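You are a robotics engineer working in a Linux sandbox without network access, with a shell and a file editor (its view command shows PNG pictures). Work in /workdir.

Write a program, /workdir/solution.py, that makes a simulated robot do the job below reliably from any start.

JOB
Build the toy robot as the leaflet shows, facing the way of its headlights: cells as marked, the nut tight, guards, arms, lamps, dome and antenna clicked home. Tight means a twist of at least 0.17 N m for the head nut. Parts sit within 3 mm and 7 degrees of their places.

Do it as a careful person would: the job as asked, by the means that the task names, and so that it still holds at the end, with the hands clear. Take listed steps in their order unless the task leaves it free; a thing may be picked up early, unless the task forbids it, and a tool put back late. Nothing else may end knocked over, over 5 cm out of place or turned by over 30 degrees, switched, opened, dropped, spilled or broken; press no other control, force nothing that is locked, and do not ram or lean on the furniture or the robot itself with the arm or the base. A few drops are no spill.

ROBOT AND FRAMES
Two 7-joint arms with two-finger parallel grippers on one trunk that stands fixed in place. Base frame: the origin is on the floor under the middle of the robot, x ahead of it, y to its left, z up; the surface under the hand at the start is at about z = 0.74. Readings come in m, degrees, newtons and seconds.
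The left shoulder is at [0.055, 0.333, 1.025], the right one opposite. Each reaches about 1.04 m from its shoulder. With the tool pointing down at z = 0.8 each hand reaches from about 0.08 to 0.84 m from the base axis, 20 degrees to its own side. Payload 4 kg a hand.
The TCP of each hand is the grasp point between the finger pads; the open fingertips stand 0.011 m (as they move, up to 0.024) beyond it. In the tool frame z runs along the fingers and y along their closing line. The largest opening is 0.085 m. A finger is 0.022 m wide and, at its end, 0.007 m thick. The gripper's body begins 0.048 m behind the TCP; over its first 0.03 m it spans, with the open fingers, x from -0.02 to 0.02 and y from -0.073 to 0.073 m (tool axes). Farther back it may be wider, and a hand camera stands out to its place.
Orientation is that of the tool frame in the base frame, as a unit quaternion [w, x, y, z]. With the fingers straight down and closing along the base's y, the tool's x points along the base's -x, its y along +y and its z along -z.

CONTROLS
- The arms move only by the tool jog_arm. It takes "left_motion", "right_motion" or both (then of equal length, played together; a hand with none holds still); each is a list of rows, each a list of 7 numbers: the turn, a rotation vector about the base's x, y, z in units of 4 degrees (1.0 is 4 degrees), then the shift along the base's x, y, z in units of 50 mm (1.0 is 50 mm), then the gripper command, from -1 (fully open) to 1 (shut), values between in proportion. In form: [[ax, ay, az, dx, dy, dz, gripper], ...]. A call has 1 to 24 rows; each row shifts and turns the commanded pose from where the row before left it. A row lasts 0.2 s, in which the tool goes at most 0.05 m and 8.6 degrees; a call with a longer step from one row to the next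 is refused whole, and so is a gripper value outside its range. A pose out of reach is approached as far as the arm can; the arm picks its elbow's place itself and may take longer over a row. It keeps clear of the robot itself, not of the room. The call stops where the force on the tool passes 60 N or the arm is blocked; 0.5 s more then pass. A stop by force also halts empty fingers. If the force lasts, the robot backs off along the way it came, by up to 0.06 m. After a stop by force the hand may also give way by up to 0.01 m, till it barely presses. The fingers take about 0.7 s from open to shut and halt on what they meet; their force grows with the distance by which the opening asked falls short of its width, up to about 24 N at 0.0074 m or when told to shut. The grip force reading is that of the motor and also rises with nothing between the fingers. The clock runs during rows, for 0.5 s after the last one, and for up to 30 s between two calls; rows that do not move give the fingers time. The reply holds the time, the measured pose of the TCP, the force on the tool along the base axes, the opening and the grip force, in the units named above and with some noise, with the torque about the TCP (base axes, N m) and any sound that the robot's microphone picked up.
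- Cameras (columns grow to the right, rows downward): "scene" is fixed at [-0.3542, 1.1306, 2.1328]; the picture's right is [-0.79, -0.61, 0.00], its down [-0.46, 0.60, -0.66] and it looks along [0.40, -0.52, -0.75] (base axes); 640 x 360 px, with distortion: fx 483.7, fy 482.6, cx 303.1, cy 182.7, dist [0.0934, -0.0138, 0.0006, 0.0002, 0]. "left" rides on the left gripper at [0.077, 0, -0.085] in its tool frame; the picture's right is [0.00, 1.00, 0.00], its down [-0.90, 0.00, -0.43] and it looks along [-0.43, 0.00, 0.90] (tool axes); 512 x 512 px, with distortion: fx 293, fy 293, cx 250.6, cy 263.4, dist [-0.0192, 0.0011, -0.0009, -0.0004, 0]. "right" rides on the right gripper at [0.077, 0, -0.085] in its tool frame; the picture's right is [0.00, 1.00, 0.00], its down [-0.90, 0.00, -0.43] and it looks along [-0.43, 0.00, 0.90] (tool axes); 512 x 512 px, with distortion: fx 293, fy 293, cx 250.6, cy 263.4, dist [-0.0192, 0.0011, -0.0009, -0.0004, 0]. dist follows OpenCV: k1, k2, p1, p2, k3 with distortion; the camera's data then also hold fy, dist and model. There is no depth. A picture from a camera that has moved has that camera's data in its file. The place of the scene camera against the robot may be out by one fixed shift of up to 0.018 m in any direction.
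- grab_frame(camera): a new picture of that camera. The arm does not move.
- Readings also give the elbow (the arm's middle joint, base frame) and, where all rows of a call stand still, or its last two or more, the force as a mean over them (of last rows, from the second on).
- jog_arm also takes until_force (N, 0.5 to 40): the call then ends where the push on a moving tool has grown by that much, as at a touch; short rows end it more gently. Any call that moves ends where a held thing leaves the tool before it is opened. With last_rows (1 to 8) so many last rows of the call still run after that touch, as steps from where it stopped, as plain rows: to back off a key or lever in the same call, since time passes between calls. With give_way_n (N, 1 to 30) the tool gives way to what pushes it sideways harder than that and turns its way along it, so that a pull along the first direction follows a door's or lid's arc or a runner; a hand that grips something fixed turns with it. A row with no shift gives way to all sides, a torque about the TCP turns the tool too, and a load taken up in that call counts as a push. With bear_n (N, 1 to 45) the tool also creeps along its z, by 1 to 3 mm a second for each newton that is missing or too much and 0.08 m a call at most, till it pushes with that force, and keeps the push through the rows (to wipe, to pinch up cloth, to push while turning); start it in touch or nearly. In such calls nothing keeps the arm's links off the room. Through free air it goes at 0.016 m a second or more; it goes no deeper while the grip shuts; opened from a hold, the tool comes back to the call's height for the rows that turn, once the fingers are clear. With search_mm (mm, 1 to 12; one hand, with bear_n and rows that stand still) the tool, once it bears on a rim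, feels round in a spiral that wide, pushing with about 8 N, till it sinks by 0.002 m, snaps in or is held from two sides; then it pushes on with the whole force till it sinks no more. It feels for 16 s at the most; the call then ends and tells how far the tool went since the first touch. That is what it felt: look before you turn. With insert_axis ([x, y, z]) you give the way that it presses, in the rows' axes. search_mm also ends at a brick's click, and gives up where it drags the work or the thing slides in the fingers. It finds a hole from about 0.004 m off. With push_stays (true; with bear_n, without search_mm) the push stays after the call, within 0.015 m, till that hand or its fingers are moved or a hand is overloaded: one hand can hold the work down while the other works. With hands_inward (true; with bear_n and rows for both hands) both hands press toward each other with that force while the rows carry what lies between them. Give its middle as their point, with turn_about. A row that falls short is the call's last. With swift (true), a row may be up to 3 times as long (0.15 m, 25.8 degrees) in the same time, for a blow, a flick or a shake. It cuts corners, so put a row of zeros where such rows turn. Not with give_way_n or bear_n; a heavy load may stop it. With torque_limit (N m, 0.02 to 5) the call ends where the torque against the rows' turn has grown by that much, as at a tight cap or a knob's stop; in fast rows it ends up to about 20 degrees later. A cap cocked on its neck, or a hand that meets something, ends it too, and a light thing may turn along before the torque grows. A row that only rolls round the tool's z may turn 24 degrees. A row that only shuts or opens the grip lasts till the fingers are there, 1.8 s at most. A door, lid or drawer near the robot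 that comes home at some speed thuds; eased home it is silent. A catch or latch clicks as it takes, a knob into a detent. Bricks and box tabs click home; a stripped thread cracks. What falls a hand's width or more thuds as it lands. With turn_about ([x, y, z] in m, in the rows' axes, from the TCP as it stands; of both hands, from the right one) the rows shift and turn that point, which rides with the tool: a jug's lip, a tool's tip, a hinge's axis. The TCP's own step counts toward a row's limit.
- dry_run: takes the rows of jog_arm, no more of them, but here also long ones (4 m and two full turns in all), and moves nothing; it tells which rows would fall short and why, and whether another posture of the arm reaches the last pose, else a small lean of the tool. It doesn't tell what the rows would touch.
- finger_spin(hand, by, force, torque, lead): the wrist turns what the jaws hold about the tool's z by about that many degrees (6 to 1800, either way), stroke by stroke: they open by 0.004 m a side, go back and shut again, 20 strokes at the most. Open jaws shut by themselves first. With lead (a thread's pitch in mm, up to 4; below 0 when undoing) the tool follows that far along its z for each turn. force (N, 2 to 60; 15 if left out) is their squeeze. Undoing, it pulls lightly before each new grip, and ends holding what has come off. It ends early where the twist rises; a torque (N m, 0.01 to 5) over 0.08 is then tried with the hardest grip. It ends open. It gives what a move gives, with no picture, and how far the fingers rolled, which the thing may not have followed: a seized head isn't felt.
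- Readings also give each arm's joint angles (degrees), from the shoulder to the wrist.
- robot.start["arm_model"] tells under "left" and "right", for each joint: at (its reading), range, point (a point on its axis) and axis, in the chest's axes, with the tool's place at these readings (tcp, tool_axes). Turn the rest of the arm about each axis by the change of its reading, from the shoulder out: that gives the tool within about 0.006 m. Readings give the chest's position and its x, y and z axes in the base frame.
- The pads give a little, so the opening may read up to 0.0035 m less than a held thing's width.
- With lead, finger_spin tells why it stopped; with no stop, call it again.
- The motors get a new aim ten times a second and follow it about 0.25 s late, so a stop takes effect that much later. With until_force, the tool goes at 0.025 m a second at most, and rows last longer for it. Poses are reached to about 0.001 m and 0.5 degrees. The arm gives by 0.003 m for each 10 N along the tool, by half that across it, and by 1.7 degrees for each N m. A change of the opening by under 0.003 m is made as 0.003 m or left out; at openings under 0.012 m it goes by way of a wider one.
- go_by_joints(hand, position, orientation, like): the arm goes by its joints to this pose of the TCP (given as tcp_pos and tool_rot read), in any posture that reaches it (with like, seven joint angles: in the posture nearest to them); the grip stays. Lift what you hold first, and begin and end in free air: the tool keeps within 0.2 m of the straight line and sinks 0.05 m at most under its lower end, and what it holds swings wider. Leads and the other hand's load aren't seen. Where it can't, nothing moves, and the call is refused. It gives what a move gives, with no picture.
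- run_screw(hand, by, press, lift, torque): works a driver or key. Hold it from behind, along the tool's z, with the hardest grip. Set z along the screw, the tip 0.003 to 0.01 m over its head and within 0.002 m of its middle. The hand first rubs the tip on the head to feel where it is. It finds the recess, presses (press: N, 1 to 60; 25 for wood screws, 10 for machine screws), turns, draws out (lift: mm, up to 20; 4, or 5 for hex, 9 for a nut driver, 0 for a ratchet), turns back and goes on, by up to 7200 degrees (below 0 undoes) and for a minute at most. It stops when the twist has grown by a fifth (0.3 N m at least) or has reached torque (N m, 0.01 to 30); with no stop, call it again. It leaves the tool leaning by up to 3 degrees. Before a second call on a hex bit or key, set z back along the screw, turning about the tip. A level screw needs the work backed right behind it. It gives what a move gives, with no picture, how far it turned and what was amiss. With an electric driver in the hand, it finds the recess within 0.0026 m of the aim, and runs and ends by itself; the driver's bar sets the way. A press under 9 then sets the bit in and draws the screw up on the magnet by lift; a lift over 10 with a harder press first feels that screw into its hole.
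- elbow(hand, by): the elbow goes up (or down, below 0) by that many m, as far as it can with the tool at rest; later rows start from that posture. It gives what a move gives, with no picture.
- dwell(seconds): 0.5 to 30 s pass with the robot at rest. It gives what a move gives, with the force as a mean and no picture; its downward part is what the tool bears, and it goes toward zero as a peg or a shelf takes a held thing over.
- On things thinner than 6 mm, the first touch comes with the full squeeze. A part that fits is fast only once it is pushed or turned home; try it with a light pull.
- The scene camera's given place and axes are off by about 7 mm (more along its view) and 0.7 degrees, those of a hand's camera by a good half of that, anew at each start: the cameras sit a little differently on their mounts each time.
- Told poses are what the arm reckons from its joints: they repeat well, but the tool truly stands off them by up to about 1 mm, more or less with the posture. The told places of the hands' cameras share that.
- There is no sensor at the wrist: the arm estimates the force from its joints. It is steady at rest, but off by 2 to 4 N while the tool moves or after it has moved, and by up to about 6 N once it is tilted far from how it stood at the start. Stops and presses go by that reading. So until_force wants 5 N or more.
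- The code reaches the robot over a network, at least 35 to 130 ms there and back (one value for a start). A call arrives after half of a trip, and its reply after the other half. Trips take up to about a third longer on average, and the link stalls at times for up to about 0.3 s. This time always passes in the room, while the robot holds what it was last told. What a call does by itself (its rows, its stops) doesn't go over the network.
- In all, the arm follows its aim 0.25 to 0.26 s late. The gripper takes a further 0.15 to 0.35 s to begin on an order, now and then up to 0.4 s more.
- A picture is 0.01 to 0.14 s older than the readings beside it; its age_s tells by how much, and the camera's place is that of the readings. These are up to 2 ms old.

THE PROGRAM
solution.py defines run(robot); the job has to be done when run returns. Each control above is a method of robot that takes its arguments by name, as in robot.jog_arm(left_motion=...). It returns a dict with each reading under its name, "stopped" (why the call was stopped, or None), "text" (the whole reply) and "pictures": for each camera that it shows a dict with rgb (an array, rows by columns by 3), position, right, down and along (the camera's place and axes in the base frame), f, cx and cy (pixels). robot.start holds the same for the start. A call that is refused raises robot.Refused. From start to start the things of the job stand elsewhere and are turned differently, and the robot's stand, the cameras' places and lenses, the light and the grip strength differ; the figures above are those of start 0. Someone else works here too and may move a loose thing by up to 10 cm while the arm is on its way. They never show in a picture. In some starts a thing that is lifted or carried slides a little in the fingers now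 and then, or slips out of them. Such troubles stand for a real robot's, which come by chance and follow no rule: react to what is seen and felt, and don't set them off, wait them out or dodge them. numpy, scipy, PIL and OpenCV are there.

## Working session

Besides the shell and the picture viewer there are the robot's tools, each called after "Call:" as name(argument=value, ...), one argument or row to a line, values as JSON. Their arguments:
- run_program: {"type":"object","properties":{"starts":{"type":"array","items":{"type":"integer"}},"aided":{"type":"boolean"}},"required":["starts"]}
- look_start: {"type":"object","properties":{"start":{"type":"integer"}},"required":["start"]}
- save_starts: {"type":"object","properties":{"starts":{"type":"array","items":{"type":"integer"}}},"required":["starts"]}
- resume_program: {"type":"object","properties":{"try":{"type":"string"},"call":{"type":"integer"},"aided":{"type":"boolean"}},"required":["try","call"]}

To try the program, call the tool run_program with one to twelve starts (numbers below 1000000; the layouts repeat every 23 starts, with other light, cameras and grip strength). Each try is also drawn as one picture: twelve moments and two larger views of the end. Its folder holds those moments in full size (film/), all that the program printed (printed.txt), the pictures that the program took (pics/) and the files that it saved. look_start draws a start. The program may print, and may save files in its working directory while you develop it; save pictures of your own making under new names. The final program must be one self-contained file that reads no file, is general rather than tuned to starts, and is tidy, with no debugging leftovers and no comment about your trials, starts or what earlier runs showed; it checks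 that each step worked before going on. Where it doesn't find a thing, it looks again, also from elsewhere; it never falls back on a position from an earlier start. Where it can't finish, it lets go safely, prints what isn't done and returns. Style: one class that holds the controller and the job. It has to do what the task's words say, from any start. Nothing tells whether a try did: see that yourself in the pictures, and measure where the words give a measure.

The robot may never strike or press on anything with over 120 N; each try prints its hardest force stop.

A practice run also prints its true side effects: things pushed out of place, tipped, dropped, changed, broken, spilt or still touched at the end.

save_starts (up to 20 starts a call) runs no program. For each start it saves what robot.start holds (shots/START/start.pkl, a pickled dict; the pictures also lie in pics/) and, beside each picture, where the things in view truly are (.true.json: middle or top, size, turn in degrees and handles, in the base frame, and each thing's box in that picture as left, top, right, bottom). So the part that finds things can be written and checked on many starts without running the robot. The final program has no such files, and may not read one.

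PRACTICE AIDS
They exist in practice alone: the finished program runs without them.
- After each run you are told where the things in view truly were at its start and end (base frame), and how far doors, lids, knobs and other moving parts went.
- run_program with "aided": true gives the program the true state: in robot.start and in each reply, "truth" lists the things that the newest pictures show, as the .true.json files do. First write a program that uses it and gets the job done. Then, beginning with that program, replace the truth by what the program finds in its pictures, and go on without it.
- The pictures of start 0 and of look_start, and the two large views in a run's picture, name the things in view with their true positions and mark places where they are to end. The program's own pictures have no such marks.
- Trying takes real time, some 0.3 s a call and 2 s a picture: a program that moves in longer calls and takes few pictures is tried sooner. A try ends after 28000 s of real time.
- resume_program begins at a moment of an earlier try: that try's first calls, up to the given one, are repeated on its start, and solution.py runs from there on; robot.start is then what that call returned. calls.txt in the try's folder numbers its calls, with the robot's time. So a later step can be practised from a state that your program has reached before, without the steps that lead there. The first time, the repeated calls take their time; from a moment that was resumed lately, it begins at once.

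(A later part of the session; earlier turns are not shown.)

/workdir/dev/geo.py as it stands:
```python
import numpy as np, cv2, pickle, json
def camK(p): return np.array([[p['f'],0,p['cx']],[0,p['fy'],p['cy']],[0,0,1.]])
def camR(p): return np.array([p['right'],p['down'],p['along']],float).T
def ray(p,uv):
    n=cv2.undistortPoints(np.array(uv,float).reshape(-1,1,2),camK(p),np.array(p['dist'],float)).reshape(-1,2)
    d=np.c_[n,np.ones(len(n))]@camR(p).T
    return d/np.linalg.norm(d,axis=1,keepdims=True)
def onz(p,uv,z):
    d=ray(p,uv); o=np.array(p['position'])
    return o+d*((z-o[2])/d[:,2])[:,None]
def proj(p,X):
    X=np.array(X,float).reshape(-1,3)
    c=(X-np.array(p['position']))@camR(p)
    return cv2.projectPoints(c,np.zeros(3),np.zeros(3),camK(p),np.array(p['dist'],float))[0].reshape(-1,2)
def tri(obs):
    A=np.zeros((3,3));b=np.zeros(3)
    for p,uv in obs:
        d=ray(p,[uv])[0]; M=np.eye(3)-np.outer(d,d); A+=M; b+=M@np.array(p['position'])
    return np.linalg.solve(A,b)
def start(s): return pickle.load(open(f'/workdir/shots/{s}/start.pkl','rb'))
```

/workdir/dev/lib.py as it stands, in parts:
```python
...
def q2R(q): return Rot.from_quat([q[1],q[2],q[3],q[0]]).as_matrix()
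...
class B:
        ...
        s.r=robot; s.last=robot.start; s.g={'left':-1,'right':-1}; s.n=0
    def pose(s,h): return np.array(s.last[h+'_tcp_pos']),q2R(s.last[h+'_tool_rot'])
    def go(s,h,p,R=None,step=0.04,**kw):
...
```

View /workdir/view/a.png

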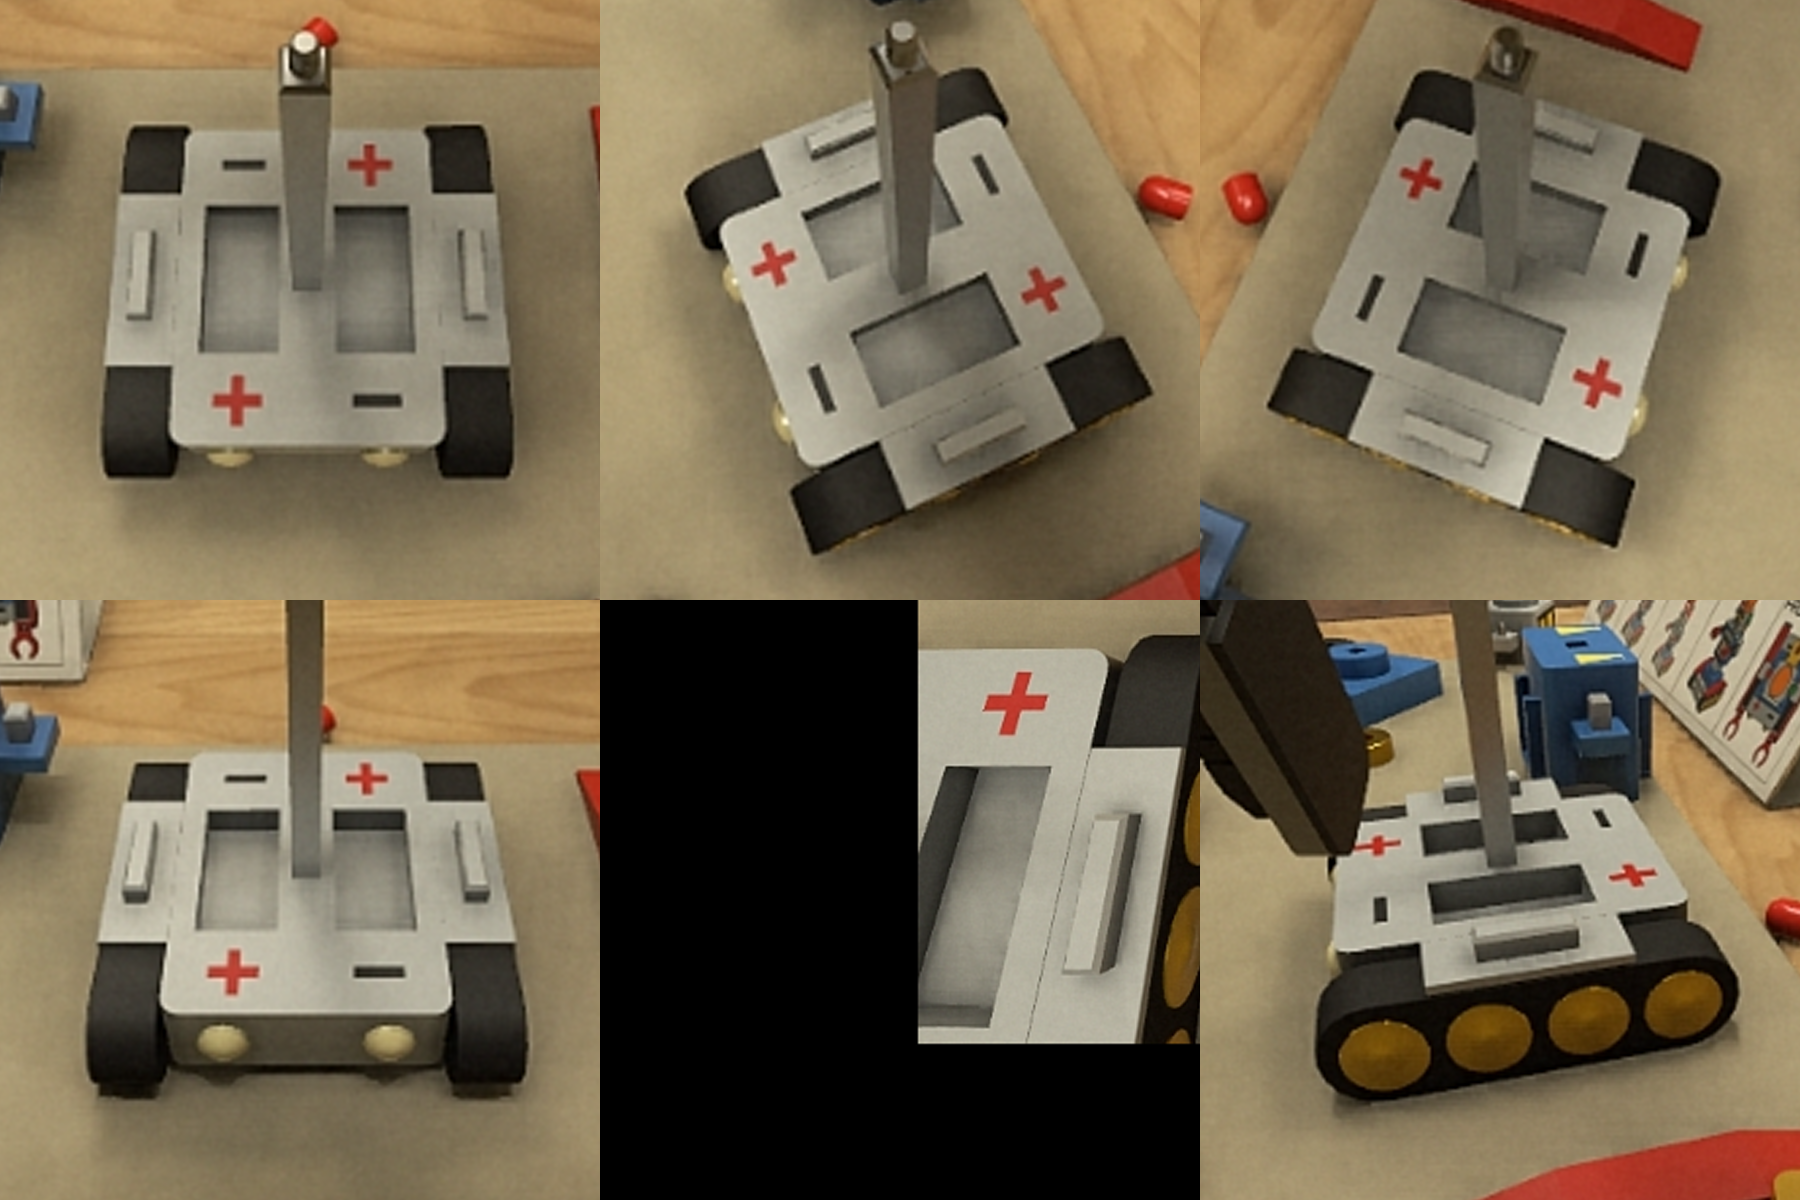

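View /workdir/view/b.png

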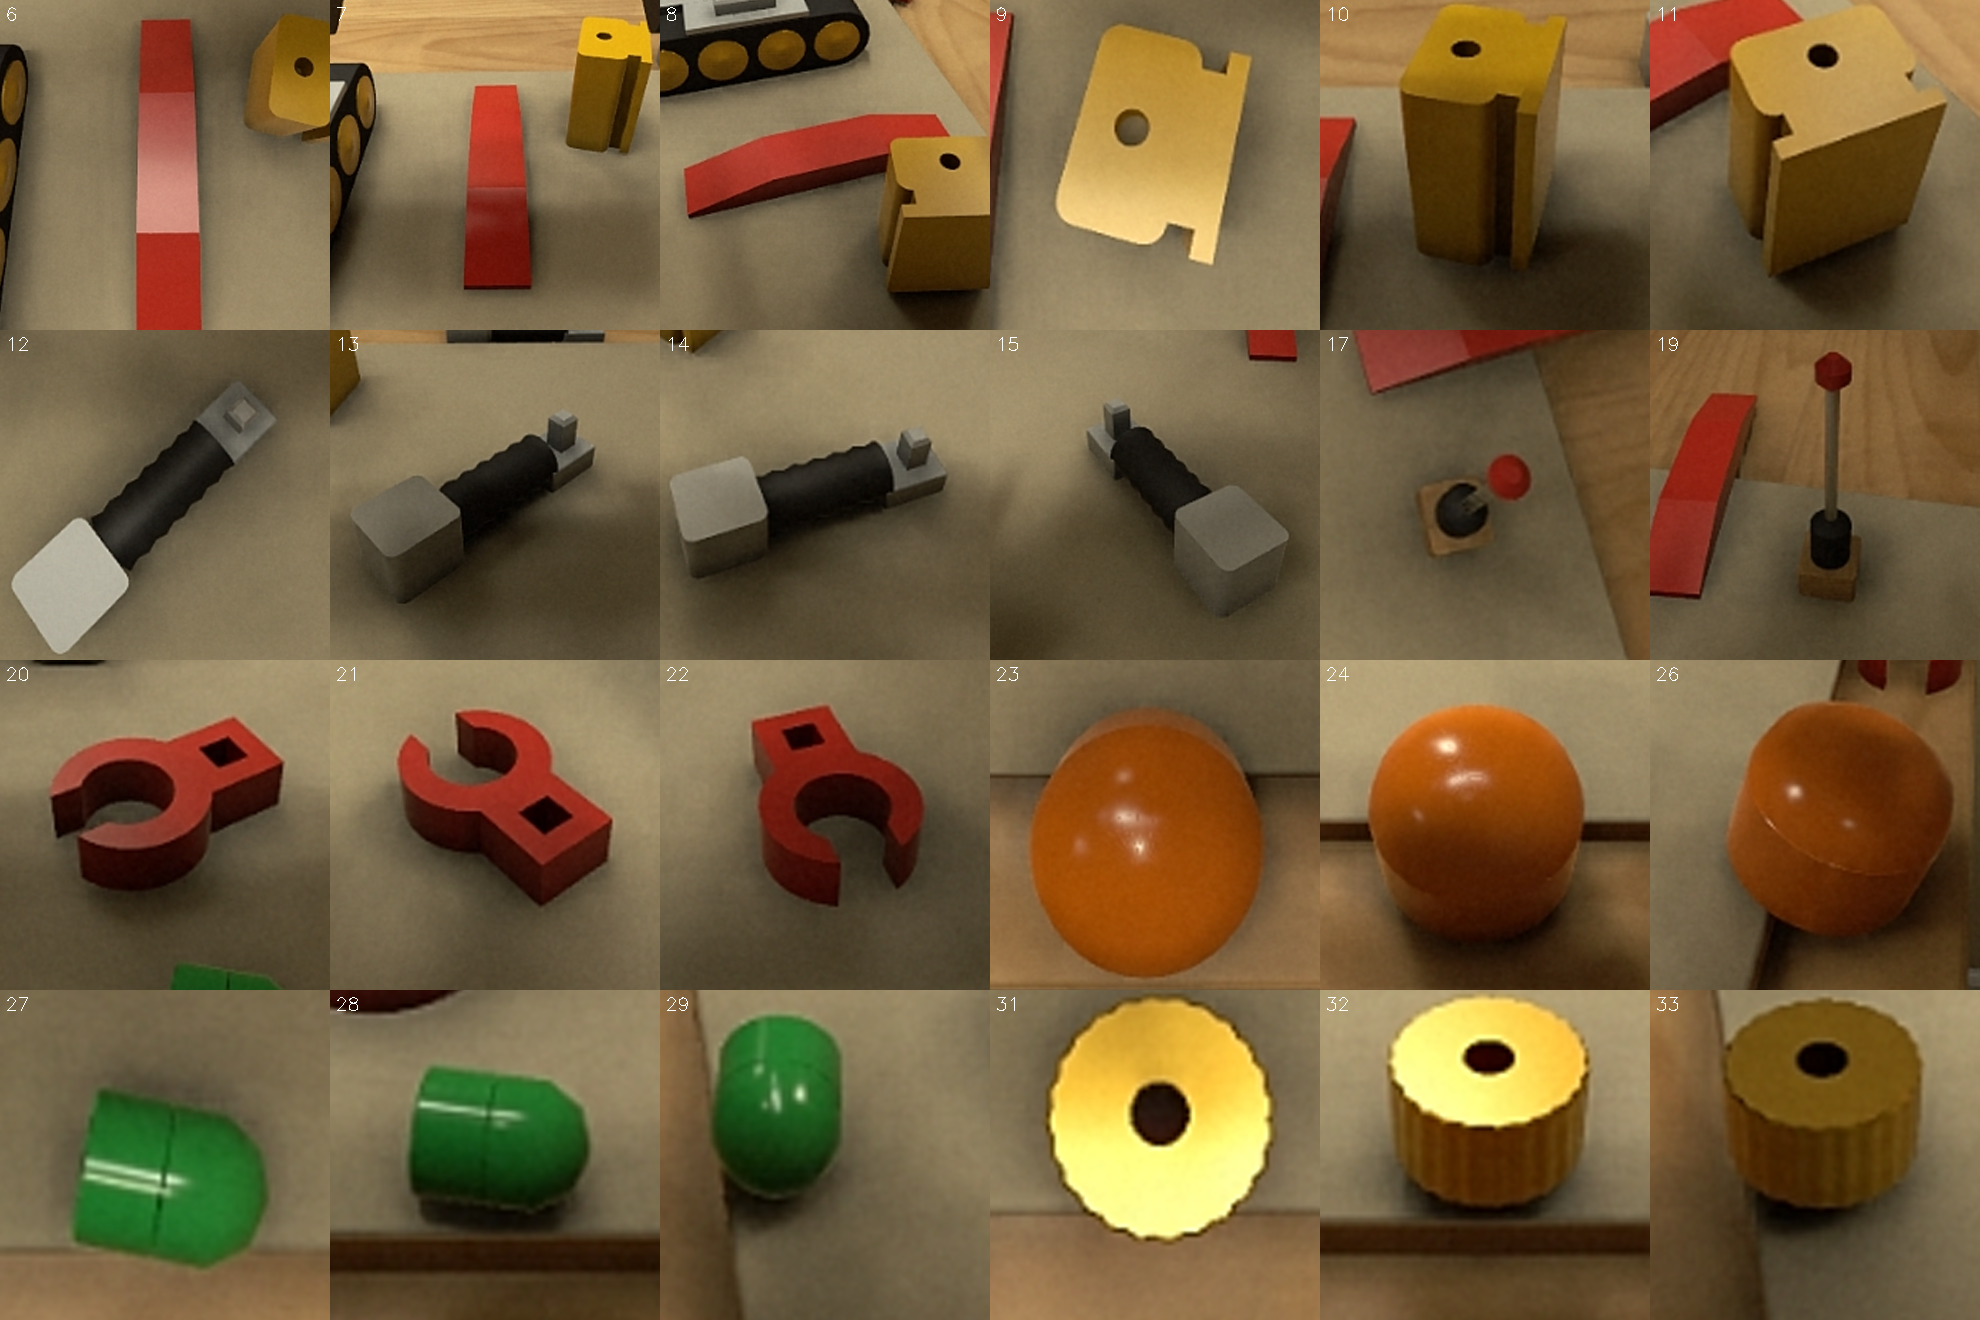

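View /workdir/view/c.png

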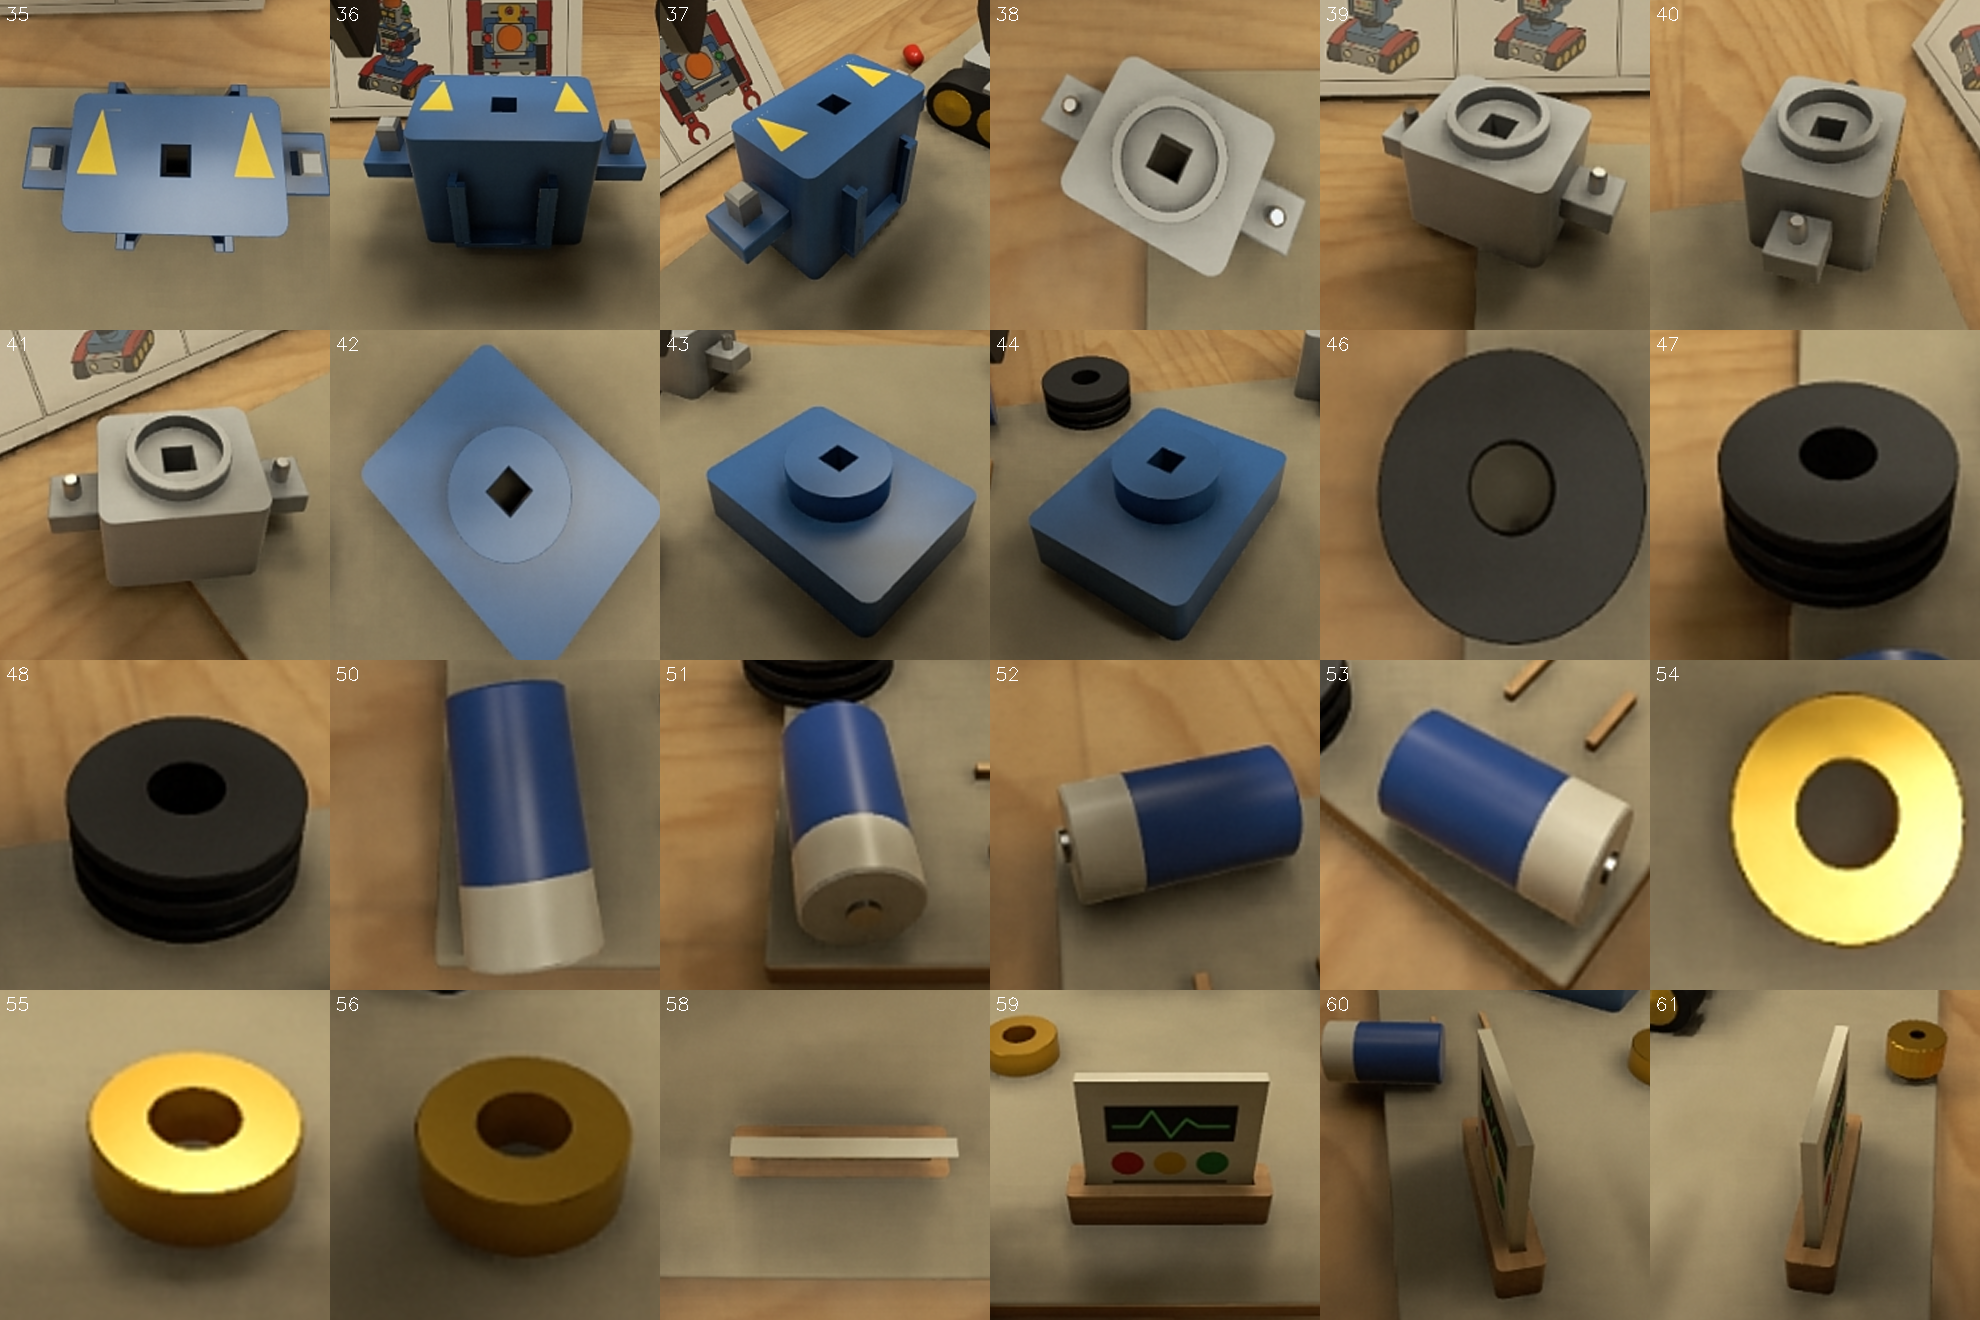

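```bash
cd /workdir; python3 - <<'E'
import sys; sys.path.insert(0,'dev')
from geo import *
from scipy.spatial.transform import Rotation as Rot
np.set_printoptions(precision=4,suppress=True)
for s in (0,):
  M=start(s)['arm_model']
  for h in ('left','right'):
    m=M[h]; R=np.eye(3); t=np.zeros(3)
    print(h)
    for a,p,q in zip(m['axis'],m['point'],m['at']):
        a=np.array(a)/np.linalg.norm(a); p=np.array(p)
        print(R@p+t,R@a)
        r=Rot.from_rotvec(-a*q,degrees=True).as_matrix()
        t=t+R@(p-r@p); R=R@r
    print(R@np.array(m['tcp'])+t); print(R@np.array(m['tool_axes']).T)
# mat / table edges
for s in range(23):
    S=start(s); T={t['name']:t for t in json.load(open(f'shots/{s}/pics/000_scene.true.json'))['things']}
    print(s,T['chest panel']['centre'],np.round(np.array(T['robot drive base']['centre'])-T['chest panel']['centre'],3)[:2],S['left_tcp_pos'],S['right_tcp_pos'],S['pictures']['left']['f'],S['pictures']['left']['cx'],S['pictures']['left']['dist'][0],S['pictures']['right']['dist'][0])
E
```

```text
left
[ 0.06    0.33   -0.1284] [ 0.  0. -1.]
[0.06   0.3354 0.    ] [0.0001 1.     0.    ]
[0.06   0.3417 0.2104] [-0.0001 -0.      1.    ]
[0.06   0.3353 0.4208] [0.     1.     0.0001]
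[0.0599 0.3289 0.6292] [-0.0001 -0.0001  1.    ]
[0.0599 0.3288 0.7351] [0.0001 1.     0.0001]
[0.0599 0.3285 0.9026] [-0.0002 -0.0001  1.    ]
[0.0599 0.3285 1.0446]
[[-1.     -0.0001 -0.0002]
 [ 0.0001 -1.     -0.0001]
 [-0.0002 -0.0001  1.    ]]
right
[ 0.06   -0.33   -0.1284] [0. 0. 1.]
[ 0.06   -0.3354  0.    ] [0. 1. 0.]
[ 0.06   -0.3417  0.2104] [-0. -0. -1.]
[ 0.0601 -0.3354  0.4207] [-0.  1.  0.]
[ 0.0601 -0.329   0.6291] [-0.0001 -0.     -1.    ]
[ 0.0601 -0.3288  0.7351] [0. 1. 0.]
[ 0.0601 -0.3286  0.9025] [-0.0001 -0.     -1.    ]
[ 0.0601 -0.3286  1.0446]
[[-1.     -0.0001  0.0001]
 [ 0.0001 -1.      0.    ]
 [ 0.0001  0.      1.    ]]
0 [0.273, 0.3, 0.775] [ 0.185 -0.177] [0.4197, 0.3448, 1.0912] [0.3742, -0.0359, 1.0689] 293.0 250.6 -0.0192 -0.0192
1 [0.373, 0.2, 0.775] [ 0.145 -0.16 ] [0.4496, 0.3046, 1.0867] [0.4482, -0.1022, 1.0377] 293.0 250.6 -0.0192 -0.0192
2 [0.423, 0.3, 0.775] [ 0.208 -0.112] [0.4922, 0.388, 1.0406] [0.3763, -0.0095, 1.0959] 293.0 250.6 -0.0192 -0.0192
3 [0.423, 0.15, 0.775] [ 0.21  -0.092] [0.4855, 0.244, 1.0318] [0.4468, -0.1089, 1.0457] 293.0 250.6 -0.0192 -0.0192
4 [0.323, 0.25, 0.775] [ 0.169 -0.171] [0.4179, 0.1918, 1.0987] [0.433, -0.1551, 1.1107] 293.0 250.6 -0.0192 -0.0192
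5 [0.273, 0.2, 0.775] [ 0.145 -0.16 ] [0.4953, 0.2239, 1.0347] [0.4249, -0.1757, 1.066] 293.0 250.6 -0.0192 -0.0192
6 [0.273, 0.3, 0.775] [ 0.145 -0.16 ] [0.3898, 0.5401, 1.0166] [0.3761, 0.0168, 1.1102] 293.0 250.6 -0.0192 -0.0192
7 [0.423, 0.2, 0.775] [ 0.158 -0.176] [0.4331, 0.1534, 1.0652] [0.4298, -0.1634, 1.0628] 293.0 250.6 -0.0192 -0.0192
8 [0.423, 0.25, 0.775] [ 0.145 -0.16 ] [0.4781, 0.2581, 1.0833] [0.4286, -0.1673, 1.0703] 293.0 250.6 -0.0192 -0.0192
9 [0.323, 0.3, 0.775] [ 0.196 -0.138] [0.5177, 0.5462, 1.0083] [0.3753, 0.03, 1.026] 293.0 250.6 -0.0192 -0.0192
10 [0.273, 0.2, 0.775] [ 0.19 -0.17] [0.4893, 0.2361, 1.0527] [0.4983, -0.217, 1.0612] 293.0 250.6 -0.0192 -0.0192
11 [0.324, 0.294, 0.775] [ 0.206 -0.16 ] [0.5014, 0.5608, 1.008] [0.3758, -0.0159, 1.0758] 293.0 250.6 -0.0192 -0.0192
12 [0.27, 0.178, 0.775] [ 0.146 -0.158] [0.4405, 0.1316, 1.0971] [0.5055, -0.3375, 1.0186] 293.0 250.6 -0.0192 -0.0192
13 [0.373, 0.3, 0.775] [ 0.145 -0.16 ] [0.4478, 0.3069, 1.0387] [0.4473, -0.1067, 1.0576] 293.0 250.6 -0.0192 -0.0192
14 [0.284, 0.309, 0.775] [ 0.174 -0.118] [0.4512, 0.3029, 1.0444] [0.4394, -0.136, 1.0753] 293.0 250.6 -0.0192 -0.0192
15 [0.373, 0.2, 0.775] [ 0.113 -0.177] [0.4096, 0.2084, 1.0826] [0.5043, -0.2018, 1.0366] 293.0 250.6 -0.0192 -0.0192
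16 [0.276, 0.302, 0.775] [ 0.167 -0.16 ] [0.381, 0.4977, 1.1148] [0.3753, 0.0256, 1.0758] 293.0 250.6 -0.0192 -0.0192
17 [0.373, 0.2, 0.775] [ 0.193 -0.155] [0.4936, 0.2272, 1.0528] [0.4486, -0.1028, 1.1004] 293.0 250.6 -0.0192 -0.0192
18 [0.273, 0.15, 0.775] [ 0.145 -0.16 ] [0.4324, 0.1566, 1.1038] [0.4211, -0.1854, 1.1104] 293.0 250.6 -0.0192 -0.0192
19 [0.323, 0.3, 0.775] [ 0.145 -0.16 ] [0.4349, 0.1489, 1.0707] [0.5139, -0.1753, 1.017] 293.0 250.6 -0.0192 -0.0192
20 [0.473, 0.2, 0.775] [ 0.2   -0.139] [0.4621, 0.2865, 1.0132] [0.4482, -0.1017, 1.0408] 293.0 250.6 -0.0192 -0.0192
21 [0.378, 0.128, 0.775] [ 0.183 -0.172] [0.4305, 0.1616, 1.0731] [0.4413, -0.1285, 1.0735] 293.0 250.6 -0.0192 -0.0192
22 [0.321, 0.259, 0.775] [ 0.147 -0.159] [0.5097, 0.188, 1.0306] [0.4608, -0.2874, 1.0316] 293.0 250.6 -0.0192 -0.0192
```

```bash
cd /workdir; mkdir -p src; cat > src/a_head.py <<'E'
"""Builds the toy robot of the leaflet with two arms and their hand cameras."""
import itertools
from types import SimpleNamespace as Record

import cv2
import numpy as np
from scipy import ndimage
from scipy.spatial.transform import Rotation

MM = 0.001
UP = np.array([0.0, 0.0, 1.0])
HANDS = ("left", "right")


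# ---------------------------------------------------------------- rigid poses (4 x 4, metres)

def unit(v):
    v = np.asarray(v, float)
    return v / np.maximum(np.linalg.norm(v, axis=-1, keepdims=True), 1e-12)


def turn(axis, degrees):
    """Pose(s) turned about the coordinate axis 0, 1 or 2."""
    a = np.radians(degrees)
    T = np.tile(np.eye(4), np.shape(a) + (1, 1))
    i, j = (axis + 1) % 3, (axis + 2) % 3
    T[..., i, i] = T[..., j, j] = np.cos(a)
    T[..., j, i], T[..., i, j] = np.sin(a), -np.sin(a)
    return T


def shift(x, y=None, z=None):
    T = np.eye(4)
    T[:3, 3] = x if y is None else (x, y, z)
    return T


def pose(position, rotation):
    T = shift(position)
    T[:3, :3] = rotation[:3, :3]
    return T


def inverse(T):
    return np.linalg.inv(T)


def moved(T, points):
    return np.asarray(points) @ np.swapaxes(T[..., :3, :3], -1, -2) + (T[:3, 3] if T.ndim == 2 else T[:, None, :3, 3])


def twist(step):
    """The pose of a shift and a rotation vector."""
    return pose(step[:3], Rotation.from_rotvec(step[3:]).as_matrix())


def nudged(T, step):
    """T shifted, and turned about its own origin, along the world's axes."""
    return pose(T[:3, 3] + step[:3], Rotation.from_rotvec(step[3:]).as_matrix() @ T[:3, :3])


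def offset(A, B):
    """The step for which nudged(B, step) is A."""
    return np.r_[A[:3, 3] - B[:3, 3], Rotation.from_matrix(A[:3, :3] @ B[:3, :3].T).as_rotvec()]


def apart(A, B):
    """Distance and angle in degrees between two poses."""
    step = offset(A, B)
    return np.linalg.norm(step[:3]), np.degrees(np.linalg.norm(step[3:]))


def angle(a, b):
    return np.degrees(np.arccos(np.clip(np.sum(unit(a) * unit(b), axis=-1), -1, 1)))


def aligning(a, b):
    """The least turn that takes direction a to direction b."""
    return pose(np.zeros(3), Rotation.align_vectors([unit(b)], [unit(a)])[0].as_matrix())


def heading(T):
    return np.degrees(np.arctan2(T[1, 0], T[0, 0]))


def downward(yaw, lean=0.0):
    """The tool pointing down with its camera looking towards yaw; it leans that way too."""
    return turn(2, yaw) @ turn(1, 180.0 - lean)

E
cat > src/b_kin.py <<'E'

# ---------------------------------------------------------------- the arms' kinematics

SIDE = {"left": 1.0, "right": -1.0}
JOINT_LOW = np.array([-175.0, -126.0, -175.0, 2.0, -175.0, -117.0, -175.0])
JOINT_HIGH = np.array([175.0, 126.0, 175.0, 145.0, 175.0, 117.0, 175.0])
UPPER_ARM, FOREARM, WRIST_TO_TCP = 0.4208, 0.3143, 0.3095
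SWIVELS = np.arange(-75.0, 76.0, 15.0)


def shoulder(hand):
    return np.array([0.06, 0.33 * SIDE[hand], 1.025])


def joint_signs(hand):
    s = SIDE[hand]
    return np.array([-s, 1, s, 1, s, 1, s])


def forward(hand, joints):
    """Tool poses, elbows and wrists for rows of joint angles."""
    s = SIDE[hand]
    a = np.atleast_2d(joints) * joint_signs(hand)
    T = shift(shoulder(hand)) @ turn(2, a[:, 0]) @ turn(1, a[:, 1]) @ shift(0, 0.0117 * s, 0) @ turn(2, a[:, 2])
    T = T @ shift(0, 0, UPPER_ARM) @ turn(1, a[:, 3])
    elbow = T[:, :3, 3]
    T = T @ shift(0, -0.0129 * s, FOREARM) @ turn(2, a[:, 4]) @ turn(1, a[:, 5])
    return T @ shift(0, 0, WRIST_TO_TCP) @ turn(2, a[:, 6] + 180), elbow, T[:, :3, 3]


def postures(hand, tools):
    """Joint angles [pose, elbow swivel and wrist flip, joint] that reach the poses; NaN if none."""
    tools = np.repeat(np.reshape(tools, (-1, 4, 4)), len(SWIVELS), axis=0)
    swivel = np.radians(np.tile(SWIVELS, len(tools) // len(SWIVELS)))[:, None]
    wrist = tools[:, :3, 3] - WRIST_TO_TCP * tools[:, :3, 2]
    aim = wrist - shoulder(hand)
    for _ in range(3):
        reach = np.linalg.norm(aim, axis=1, keepdims=True)
        along = aim / reach
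        across = unit(np.cross(UP, along))
        out = np.cos(swivel) * np.cross(along, across) + np.sin(swivel) * across
        cosine = (UPPER_ARM ** 2 + reach ** 2 - FOREARM ** 2) / (2 * UPPER_ARM * reach)
        near = np.clip(cosine, -0.9999, 0.9999)
        upper = near * along + np.sqrt(1 - near ** 2) * out
        fore = unit(aim - UPPER_ARM * upper)
        a = np.zeros((len(tools), 7))
        back = np.where(np.sum(upper[:, :2] * along[:, :2], axis=1) < -0.05, -1.0, 1.0)
        a[:, 0] = np.degrees(np.arctan2(back * upper[:, 1], back * upper[:, 0]))
        a[:, 1] = back * np.degrees(np.arccos(upper[:, 2]))
        R = turn(2, a[:, 0]) @ turn(1, a[:, 1])
        local = np.einsum("nji,nj->ni", R[:, :3, :3], fore)
        a[:, 2] = np.degrees(np.arctan2(local[:, 1], local[:, 0]))
        a[:, 3] = np.degrees(np.arccos(np.clip(local[:, 2], -1, 1)))
        aim = aim + wrist - forward(hand, a * joint_signs(hand))[2]
    R = np.swapaxes((R @ turn(2, a[:, 2]) @ turn(1, a[:, 3]))[:, :3, :3], 1, 2) @ tools[:, :3, :3]
    a[:, 4] = np.degrees(np.arctan2(R[:, 1, 2], R[:, 0, 2]))
    a[:, 5] = np.degrees(np.arccos(np.clip(R[:, 2, 2], -1, 1)))
    a[:, 6] = np.degrees(np.arctan2(-R[:, 2, 1], R[:, 2, 0]))
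    a[np.abs(cosine[:, 0]) > 0.9999] = np.nan
    flipped = a * [1, 1, 1, 1, 1, -1, 1] + [0, 0, 0, 0, 180, 0, 180]
    both = (np.stack([a, flipped], axis=1) * joint_signs(hand) + 180) % 360 - 180
    return both.reshape(-1, 2 * len(SWIVELS), 7)

E
cat > dev/build.py <<'E'
import glob,sys
def source(upto='z'):
    return ''.join(open(f).read() for f in sorted(glob.glob('/workdir/src/*.py')) if f.split('/')[-1][0]<=upto)
if __name__=='__main__':
    s=source()
    if len(sys.argv)>1: s+='\n\n'+open(sys.argv[1]).read()
    open('/workdir/solution.py','w').write(s)
E
cat > dev/S.py <<'E'
import sys,glob; sys.path.insert(0,'/workdir/dev')
for _f in sorted(glob.glob('/workdir/src/*.py')):
    exec(compile(open(_f).read(),_f,'exec'))
np.set_printoptions(precision=4,suppress=True,linewidth=160)
E
python3 - <<'E'
import sys; sys.path.insert(0,'/workdir/dev')
from S import *
import pickle,time
from lib import q2R
L=pickle.load(open('runs/005_start1/log.pkl','rb'))
for p in L[::8]:
    T=pose(p['tcp'],q2R(p['quat'])); F=forward(p['hand'],p['q'])[0][0]
    Q=postures(p['hand'],T)[0]
    i=np.nanargmin(np.abs(Q-p['q']).sum(1))
    print(np.round(offset(F,T)*1000,1),p['q'],Q[i].round(0),np.round(apart(forward(p['hand'],Q[i])[0][0],T),4))
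    C=pose(p['position'],np.array([p['right'],p['down'],p['along']]).T)
    print((inverse(T)@C)[:3].ravel())
t=time.time(); postures('left',np.array([T]*500)); print(time.time()-t)
E
```

```text
[ 0.1 -0.2 -0.2  0.4  1.2  0.7] [28.1, 43.7, -28.2, 47.6, 19.0, 92.2, 131.5] [ 31.  43. -20.  48.  13.  91. 134.] [0. 0.]
[ 0.0007 -0.9027 -0.4303  0.0764  1.      0.0015 -0.0014 -0.0001  0.0019 -0.4303  0.9027 -0.0855]
[ 0.6 -0.2  0.7 -0.6 -1.5  0.1] [-24.2, 91.3, -115.0, 102.7, 88.2, 89.5, 175.5] [ -30.   69.  -89.  103.   69.   59. -177.] [0. 0.]
[ 0.0008 -0.9035 -0.4287  0.0763  1.      0.0011 -0.0005 -0.0003  0.0009 -0.4286  0.9035 -0.0855]
[ 0.2  0.2  0.4 -0.9 -1.   1.7] [-41.3, 43.4, -86.0, 96.1, 51.7, 83.7, 114.4] [-41.  47. -90.  96.  55.  88. 111.] [0. 0.]
[ 0.0001 -0.9025 -0.4307  0.0764  1.      0.0009 -0.0019  0.0004  0.0021 -0.4307  0.9025 -0.0852]
[ 0.4  0.3  0.5  0.2 -1.1 -1. ] [1.0, 59.0, -86.1, 145.3, 89.5, 82.9, 34.3] [  1.  56. -83. 145.  90.  79.  34.] [0. 0.]
[-0.0007 -0.9026 -0.4303  0.0762  1.      0.0001 -0.0017  0.0004  0.0016 -0.4303  0.9026 -0.0853]
[-0.3  0.8  0.5  1.1  0.4  0. ] [43.3, 50.7, -47.2, 98.2, 72.0, 63.9, 56.1] [ 46.  48. -41.  98.  69.  60.  58.] [0. 0.]
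[ 0.0006 -0.9027 -0.4303  0.0761  1.      0.0012 -0.0011  0.0005  0.0014 -0.4303  0.9027 -0.0851]
[ 0.1  0.2  0.6  1.5  0.4 -1.4] [-27.0, 50.8, -52.9, 93.4, 68.1, 73.7, 51.0] [-29.  54. -59.  93.  72.  78.  49.] [0. 0.]
[-0.0006 -0.9032 -0.4291  0.0769  1.     -0.0007 -0.0002 -0.0004 -0.0001 -0.4291  0.9033 -0.0847]
[ 0.2  0.3  0.  -0.4  1.4  0.8] [-44.3, 61.7, -77.1, 121.1, 82.9, 87.5, 27.8] [-44.  61. -76. 121.  83.  87.  28.] [0. 0.]
[ 0.0004 -0.9037 -0.4283  0.0772  1.      0.0003  0.0003 -0.0007 -0.0002 -0.4282  0.9037 -0.0847]
[ 0.5 -0.8  0.9 -0.7 -1.8 -0.3] [-11.0, 57.8, -65.8, 108.4, 70.0, 84.3, 14.6] [ -9.  54. -60. 109.  67.  79.  17.] [0. 0.]
[ 0.     -0.903  -0.4295  0.0773  1.      0.0006 -0.0012 -0.0006  0.0013 -0.4295  0.903  -0.0852]
0.032112836837768555
```

```bash
cd /workdir; cat > dev/X.py <<'E'
from S import *
import pickle,time
from lib import q2R
MOUNT=pose([0.0765,0,-0.085],np.array([[0,1,0],[-0.9028,0,-0.43],[-0.43,0,0.9028]]).T)
class X:
    def __init__(s,robot):
        s.r=robot; s.last=robot.start; s.g={'left':-1,'right':-1}; s.log=[]
    def T(s,h): return pose(s.last[h+'_tcp_pos'],q2R(s.last[h+'_tool_rot']))
    def q(s,h): return np.array(s.last[h+'_joint angles'])
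    def best(s,h,T):
        Q=postures(h,T)[0]; m=np.minimum(Q-JOINT_LOW,JOINT_HIGH-Q).min(1)
        el=forward(h,np.nan_to_num(Q))[1]
        c=np.maximum(0,20-m)*3+np.abs(np.repeat(SWIVELS,2))*.3+np.abs(Q-s.q(h)).sum(1)*.05+1000*np.maximum(0,(el[:,1]*SIDE[h]-0.40))*(h=='right')
        c[~(m>2)]=1e9
        return Q[np.argmin(c)] if c.min()<1e9 else None
    def fly(s,h,T):
        q=s.best(h,T)
        if q is None: print('no posture',h,T[:3,3]); return False
        x,y,z,w=Rotation.from_matrix(T[:3,:3]).as_quat(); t0=s.last['time']; q0=s.q(h); w0=time.time()
        try: s.last=s.r.go_by_joints(hand=h,position=list(T[:3,3]),orientation=[w,x,y,z],like=list(q))
        except s.r.Refused as e: print('refused',e); return False
        print('fly',h,'dt %.1f wall %.1f'%(s.last['time']-t0,time.time()-w0),'dq %.0f'%np.abs(s.q(h)-q0).max(),(s.q(h)-q).round(0),np.round(apart(s.T(h),T),4),s.last['stopped'])
        return True
    def go(s,h,T,step=0.04,**kw):
        d=offset(T,s.T(h)); rv=np.degrees(d[3:])
        n=int(max(1,np.ceil(np.linalg.norm(d[:3])/step),np.ceil(np.linalg.norm(rv)/8)))
        rows=[list(rv/n/4)+list(d[:3]/n/0.05)+[s.g[h]]]*n
        while rows:
            s.last=s.r.jog_arm(**{h+'_motion':rows[:24]},**kw); rows=rows[24:]
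            if s.last['stopped']: print('STOP',s.last['stopped']); break
        return s.last
    def grip(s,h,w):
        s.g[h]=float(np.clip(1-2*w/0.085,-1,1))
        s.last=s.r.jog_arm(**{h+'_motion':[[0,0,0,0,0,0,s.g[h]]]}); return s.last[h+'_grip_width']
    def shot(s,h,name):
        s.last=r=s.r.dwell(seconds=0.5); g=s.r.grab_frame(camera=h); p=dict(g['pictures'][h])
        p.update(name=name,hand=h,tools={k:s.T(k) for k in HANDS},widths={k:r[k+'_grip_width'] for k in HANDS},q=s.q(h),truth=g.get('truth'))
        s.log.append(p); return p
    def save(s): pickle.dump(s.log,open('log.pkl','wb'))
def cam_at(target,dist,R,off=0):
    d=(R@turn(1,off)@MOUNT)[:3,2]
    return pose(np.array(target)-d*dist-R[:3,:3]@MOUNT[:3,3],R)
E
cat > solution.py <<'E'
import sys; sys.path.insert(0,'/workdir/dev')
from X import *
def run(robot):
    x=X(robot); t=time.time()
    for w in (0.085,0.06,0.04,0.02,0.0):
        print(w,x.grip('right',w),x.grip('left',w)); x.shot('right','fingers'); x.shot('left','fingers')
    x.grip('left',0.085)
    x.go('right',pose([0.42,-0.1,1.08],downward(0)))
    x.fly('left',cam_at([0.42,-0.1,1.17],0.27,downward(-90,60),10))
    for yaw in (0,-90,-45):
        x.go('right',pose([0.42,-0.1,1.08],downward(yaw)))
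        for w in ((0,0.04,0.085) if yaw==-90 else (0.085,) if yaw==-45 else (0.085,0.0)):
            x.grip('right',w); x.shot('left','gripper')
    def show(h,name,c,yaw,w):
        o='left' if h=='right' else 'right'; s=SIDE[h]
        G=pose(c,downward(yaw)); A=pose([c[0],c[1],0.99],G)
        x.grip(h,w)
        if not x.fly(h,A): return
        x.go(h,shift(0,0,.03)@G); x.go(h,G,step=0.01); print(name,x.grip(h,0),x.last[h+'_finger_force'])
        x.shot(h,'held '+name)
        x.go(h,A)
        P=[0.42,0.03,1.1]
        x.fly(o,cam_at(P,0.14,downward(90*s,40),20))
        for lean in (100,60):
            if lean==100: x.fly(h,pose(P,downward(-90*s,lean)))
            else: x.go(h,pose(P,downward(-90*s,lean)))
            x.shot(o,'under '+name)
        x.go(o,shift(0,-s*0.15,0)@x.T(o))
        x.fly(h,A); x.go(h,shift(0,0,.03)@G); x.go(h,G,step=0.01); x.grip(h,w); x.go(h,A)
    x.go('left',shift(0,0.15,0)@x.T('left'))
    show('right','guard',[0.538,-0.09,0.772],0,0.04)
    show('right','pack',[0.564,-0.141,0.795],-14,0.055)
    show('right','arm',[0.503,-0.222,0.772],-40,0.04)
    show('right','ant',[0.414,-0.352,0.81],0,0.04)
    show('right','dome',[0.333,-0.16,0.775],0,0.06)
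    show('right','green',[0.353,-0.053,0.774],90,0.03)
    show('right','nut',[0.349,0.117,0.778],0,0.045)
    x.fly('right',pose([0.4,-0.25,1.05],downward(0)))
    show('left','cover',[0.466,0.37,0.772],47,0.085)
    show('left','head',[0.584,0.462,0.785],64,0.07)
    show('left','torso',[0.58,0.204,0.815],-91,0.08)
    show('left','panel',[0.373,0.2,0.81],-90,0.03)
    print(time.time()-t); x.save()
E
```

```text
(no output)
```

Call:
run_program(
  starts=[1],
)

```text
start 1: the program ran to its end; ended at 520 s after 287 calls; force stops 0; side effects: none; picture: runs/006_start1/film.png
truly, at the start (base frame, m): robot drive base middle [0.518, 0.04, 0.857], turned -90.0 degrees; round cell middle [0.366, 0.453, 0.761], turned -173.0 degrees; round cell middle [0.34, 0.282, 0.761], turned 167.0 degrees; battery cover middle [0.466, 0.37, 0.765], turned 47.0 degrees; waist ring middle [0.439, 0.461, 0.757], turned 0.0 degrees; robot torso middle [0.58, 0.204, 0.782], turned 89.0 degrees; chest panel middle [0.373, 0.2, 0.775], turned -90.0 degrees; robot backpack middle [0.564, -0.141, 0.773], turned -14.0 degrees; neck ring middle [0.464, 0.266, 0.754], turned -48.0 degrees; robot head middle [0.584, 0.462, 0.77], turned 64.0 degrees; robot claw middle [0.397, -0.043, 0.754], turned -150.0 degrees; robot claw middle [0.319, -0.253, 0.746], turned -180.0 degrees; track guard middle [0.538, -0.09, 0.754], turned -90.0 degrees; track guard middle [0.468, -0.386, 0.754], turned -175.0 degrees; head nut middle [0.349, 0.117, 0.757], turned -11.0 degrees; robot arm middle [0.633, -0.237, 0.751], turned 1.0 degrees
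truly, at the end (base frame, m): robot drive base middle [0.518, 0.04, 0.857], turned -90.0 degrees; round cell middle [0.366, 0.453, 0.761], turned -173.0 degrees; round cell middle [0.34, 0.282, 0.761], turned 167.0 degrees; battery cover middle [0.466, 0.37, 0.765], turned 47.0 degrees; waist ring middle [0.439, 0.461, 0.757], turned 0.0 degrees; robot torso middle [0.58, 0.207, 0.782], turned 89.0 degrees; chest panel middle [0.371, 0.2, 0.775], turned -90.0 degrees; neck ring middle [0.464, 0.266, 0.754], turned -48.0 degrees; robot head middle [0.584, 0.463, 0.77], turned 64.0 degrees; robot claw middle [0.398, -0.043, 0.754], turned -150.0 degrees; robot claw middle [0.319, -0.253, 0.746], turned -180.0 degrees; track guard middle [0.468, -0.386, 0.754], turned -175.0 degrees; head nut middle [0.348, 0.118, 0.757], turned -12.0 degrees; robot arm middle [0.633, -0.237, 0.751], turned 1.0 degrees; red ear lamp middle [0.63, 0.038, 0.747], turned -44.0 degrees; green ear lamp middle [0.353, -0.055, 0.755], turned 0.0 degrees
ht dt 4.9 wall 6.3 dq 83 [ 1.  0.  1.  0. -0. -0.  0.] [0.0006 0.2292] None
fly right dt 15.5 wall 9.0 dq 296 [ 2.  0.  2. -0. -0.  0.  0.] [0.0005 0.4288] None
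dome 0.0417 27.2
fly left dt 2.4 wall 2.7 dq 19 [-3.  0. -3. -0.  1. -0. -0.] [0.0009 0.1269] None
refused it found no way there; nothing moved
STOP stopped in row 12 (right hand): the arm was blocked; the commanded pose is now the measured one
fly right dt 4.5 wall 6.8 dq 60 [-0. -0. -0.  0.  0. -0.  0.] [0.0004 0.3801] None
fly right dt 14.1 wall 8.7 dq 268 [-1.  0. -2. -0.  1.  0. -1.] [0.0003 0.3032] None
green 0.0148 26.8
fly left dt 2.5 wall 2.4 dq 19 [-3.  0. -3. -0.  1. -0. -0.] [0.0006 0.1269] None
refused it found no way there; nothing moved
fly right dt 4.5 wall 6.8 dq 70 [ 0. -0.  0. -0.  0. -0.  0.] [0.0004 0.1985] None
fly right dt 13.6 wall 11.0 dq 254 [-2.  0. -4. -0.  2.  0. -2.] [0.0002 0.2562] None
nut 0.0246 27.3
refused it found no way there; nothing moved
refused it found no way there; nothing moved
fly right dt 11.5 wall 17.3 dq 126 [-1. -0. -3.  0.  2. -0. -1.] [0.0006 0.1146] None
fly right dt 4.7 wall 2.9 dq 90 [ 1. -0.  1. -0. -1.  0.  0.] [0.0005 0.397 ] None
fly left dt 10.9 wall 7.3 dq 201 [-2. -0. -2.  0.  1. -0. -1.] [0.0003 0.231 ] None
cover 0.0659 26.8
fly right dt 14.0 wall 14.3 dq 263 [-3. -0. -4.  0.  1. -1. -0.] [0.0007 0.2587] None
refused it found no way there; nothing moved
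refused it found no way there; nothing moved
fly left dt 5.4 wall 4.8 dq 106 [ 0.  0.  1. -0. -0.  0.  0.] [0.0008 0.0108] None
head 0.046 26.8
fly right dt 1.7 wall 5.7 dq 18 [-0.  0. -0. -0.  0.  0. -0.] [0.0009 0.3202] None
refused it found no way there; nothing moved
fly left dt 8.7 wall 25.0 dq 144 [ 1. -0.  1.  0. -0. -0.  0.] [0.0008 0.3351] None
fly left dt 12.5 wall 30.5 dq 233 [-0. -0. -0.  0.  0. -0. -0.] [0.0005 0.2106] None
torso 0.046 26.7
fly right dt 1.7 wall 5.0 dq 19 [-1.  0. -1. -0.  0. -0. -0.] [0.0007 0.1269] None
refused it found no way there; nothing moved
fly left dt 3.9 wall 6.5 dq 63 [ 0. -0.  1.  0. -0. -0.  0.] [0.0007 0.2689] None
fly left dt 2.4 wall 5.2 dq 38 [-0.  0. -0. -0.  0.  0.  0.] [0.0007 0.2292] None
panel 0.0039 23.4
STOP stopped in row 4 (left hand): the held thing left the tool; the commanded pose is now the measured one
fly right dt 1.9 wall 2.0 dq 19 [-1.  0. -2. -0.  1.  0. -1.] [0.0005 0.3295] None
refused it found no way there; nothing moved
fly left dt 4.1 wall 3.1 dq 66 [-0. -0.  0.  0. -0. -0.  1.] [0.0008 0.4439] None
778.1363055706024
```

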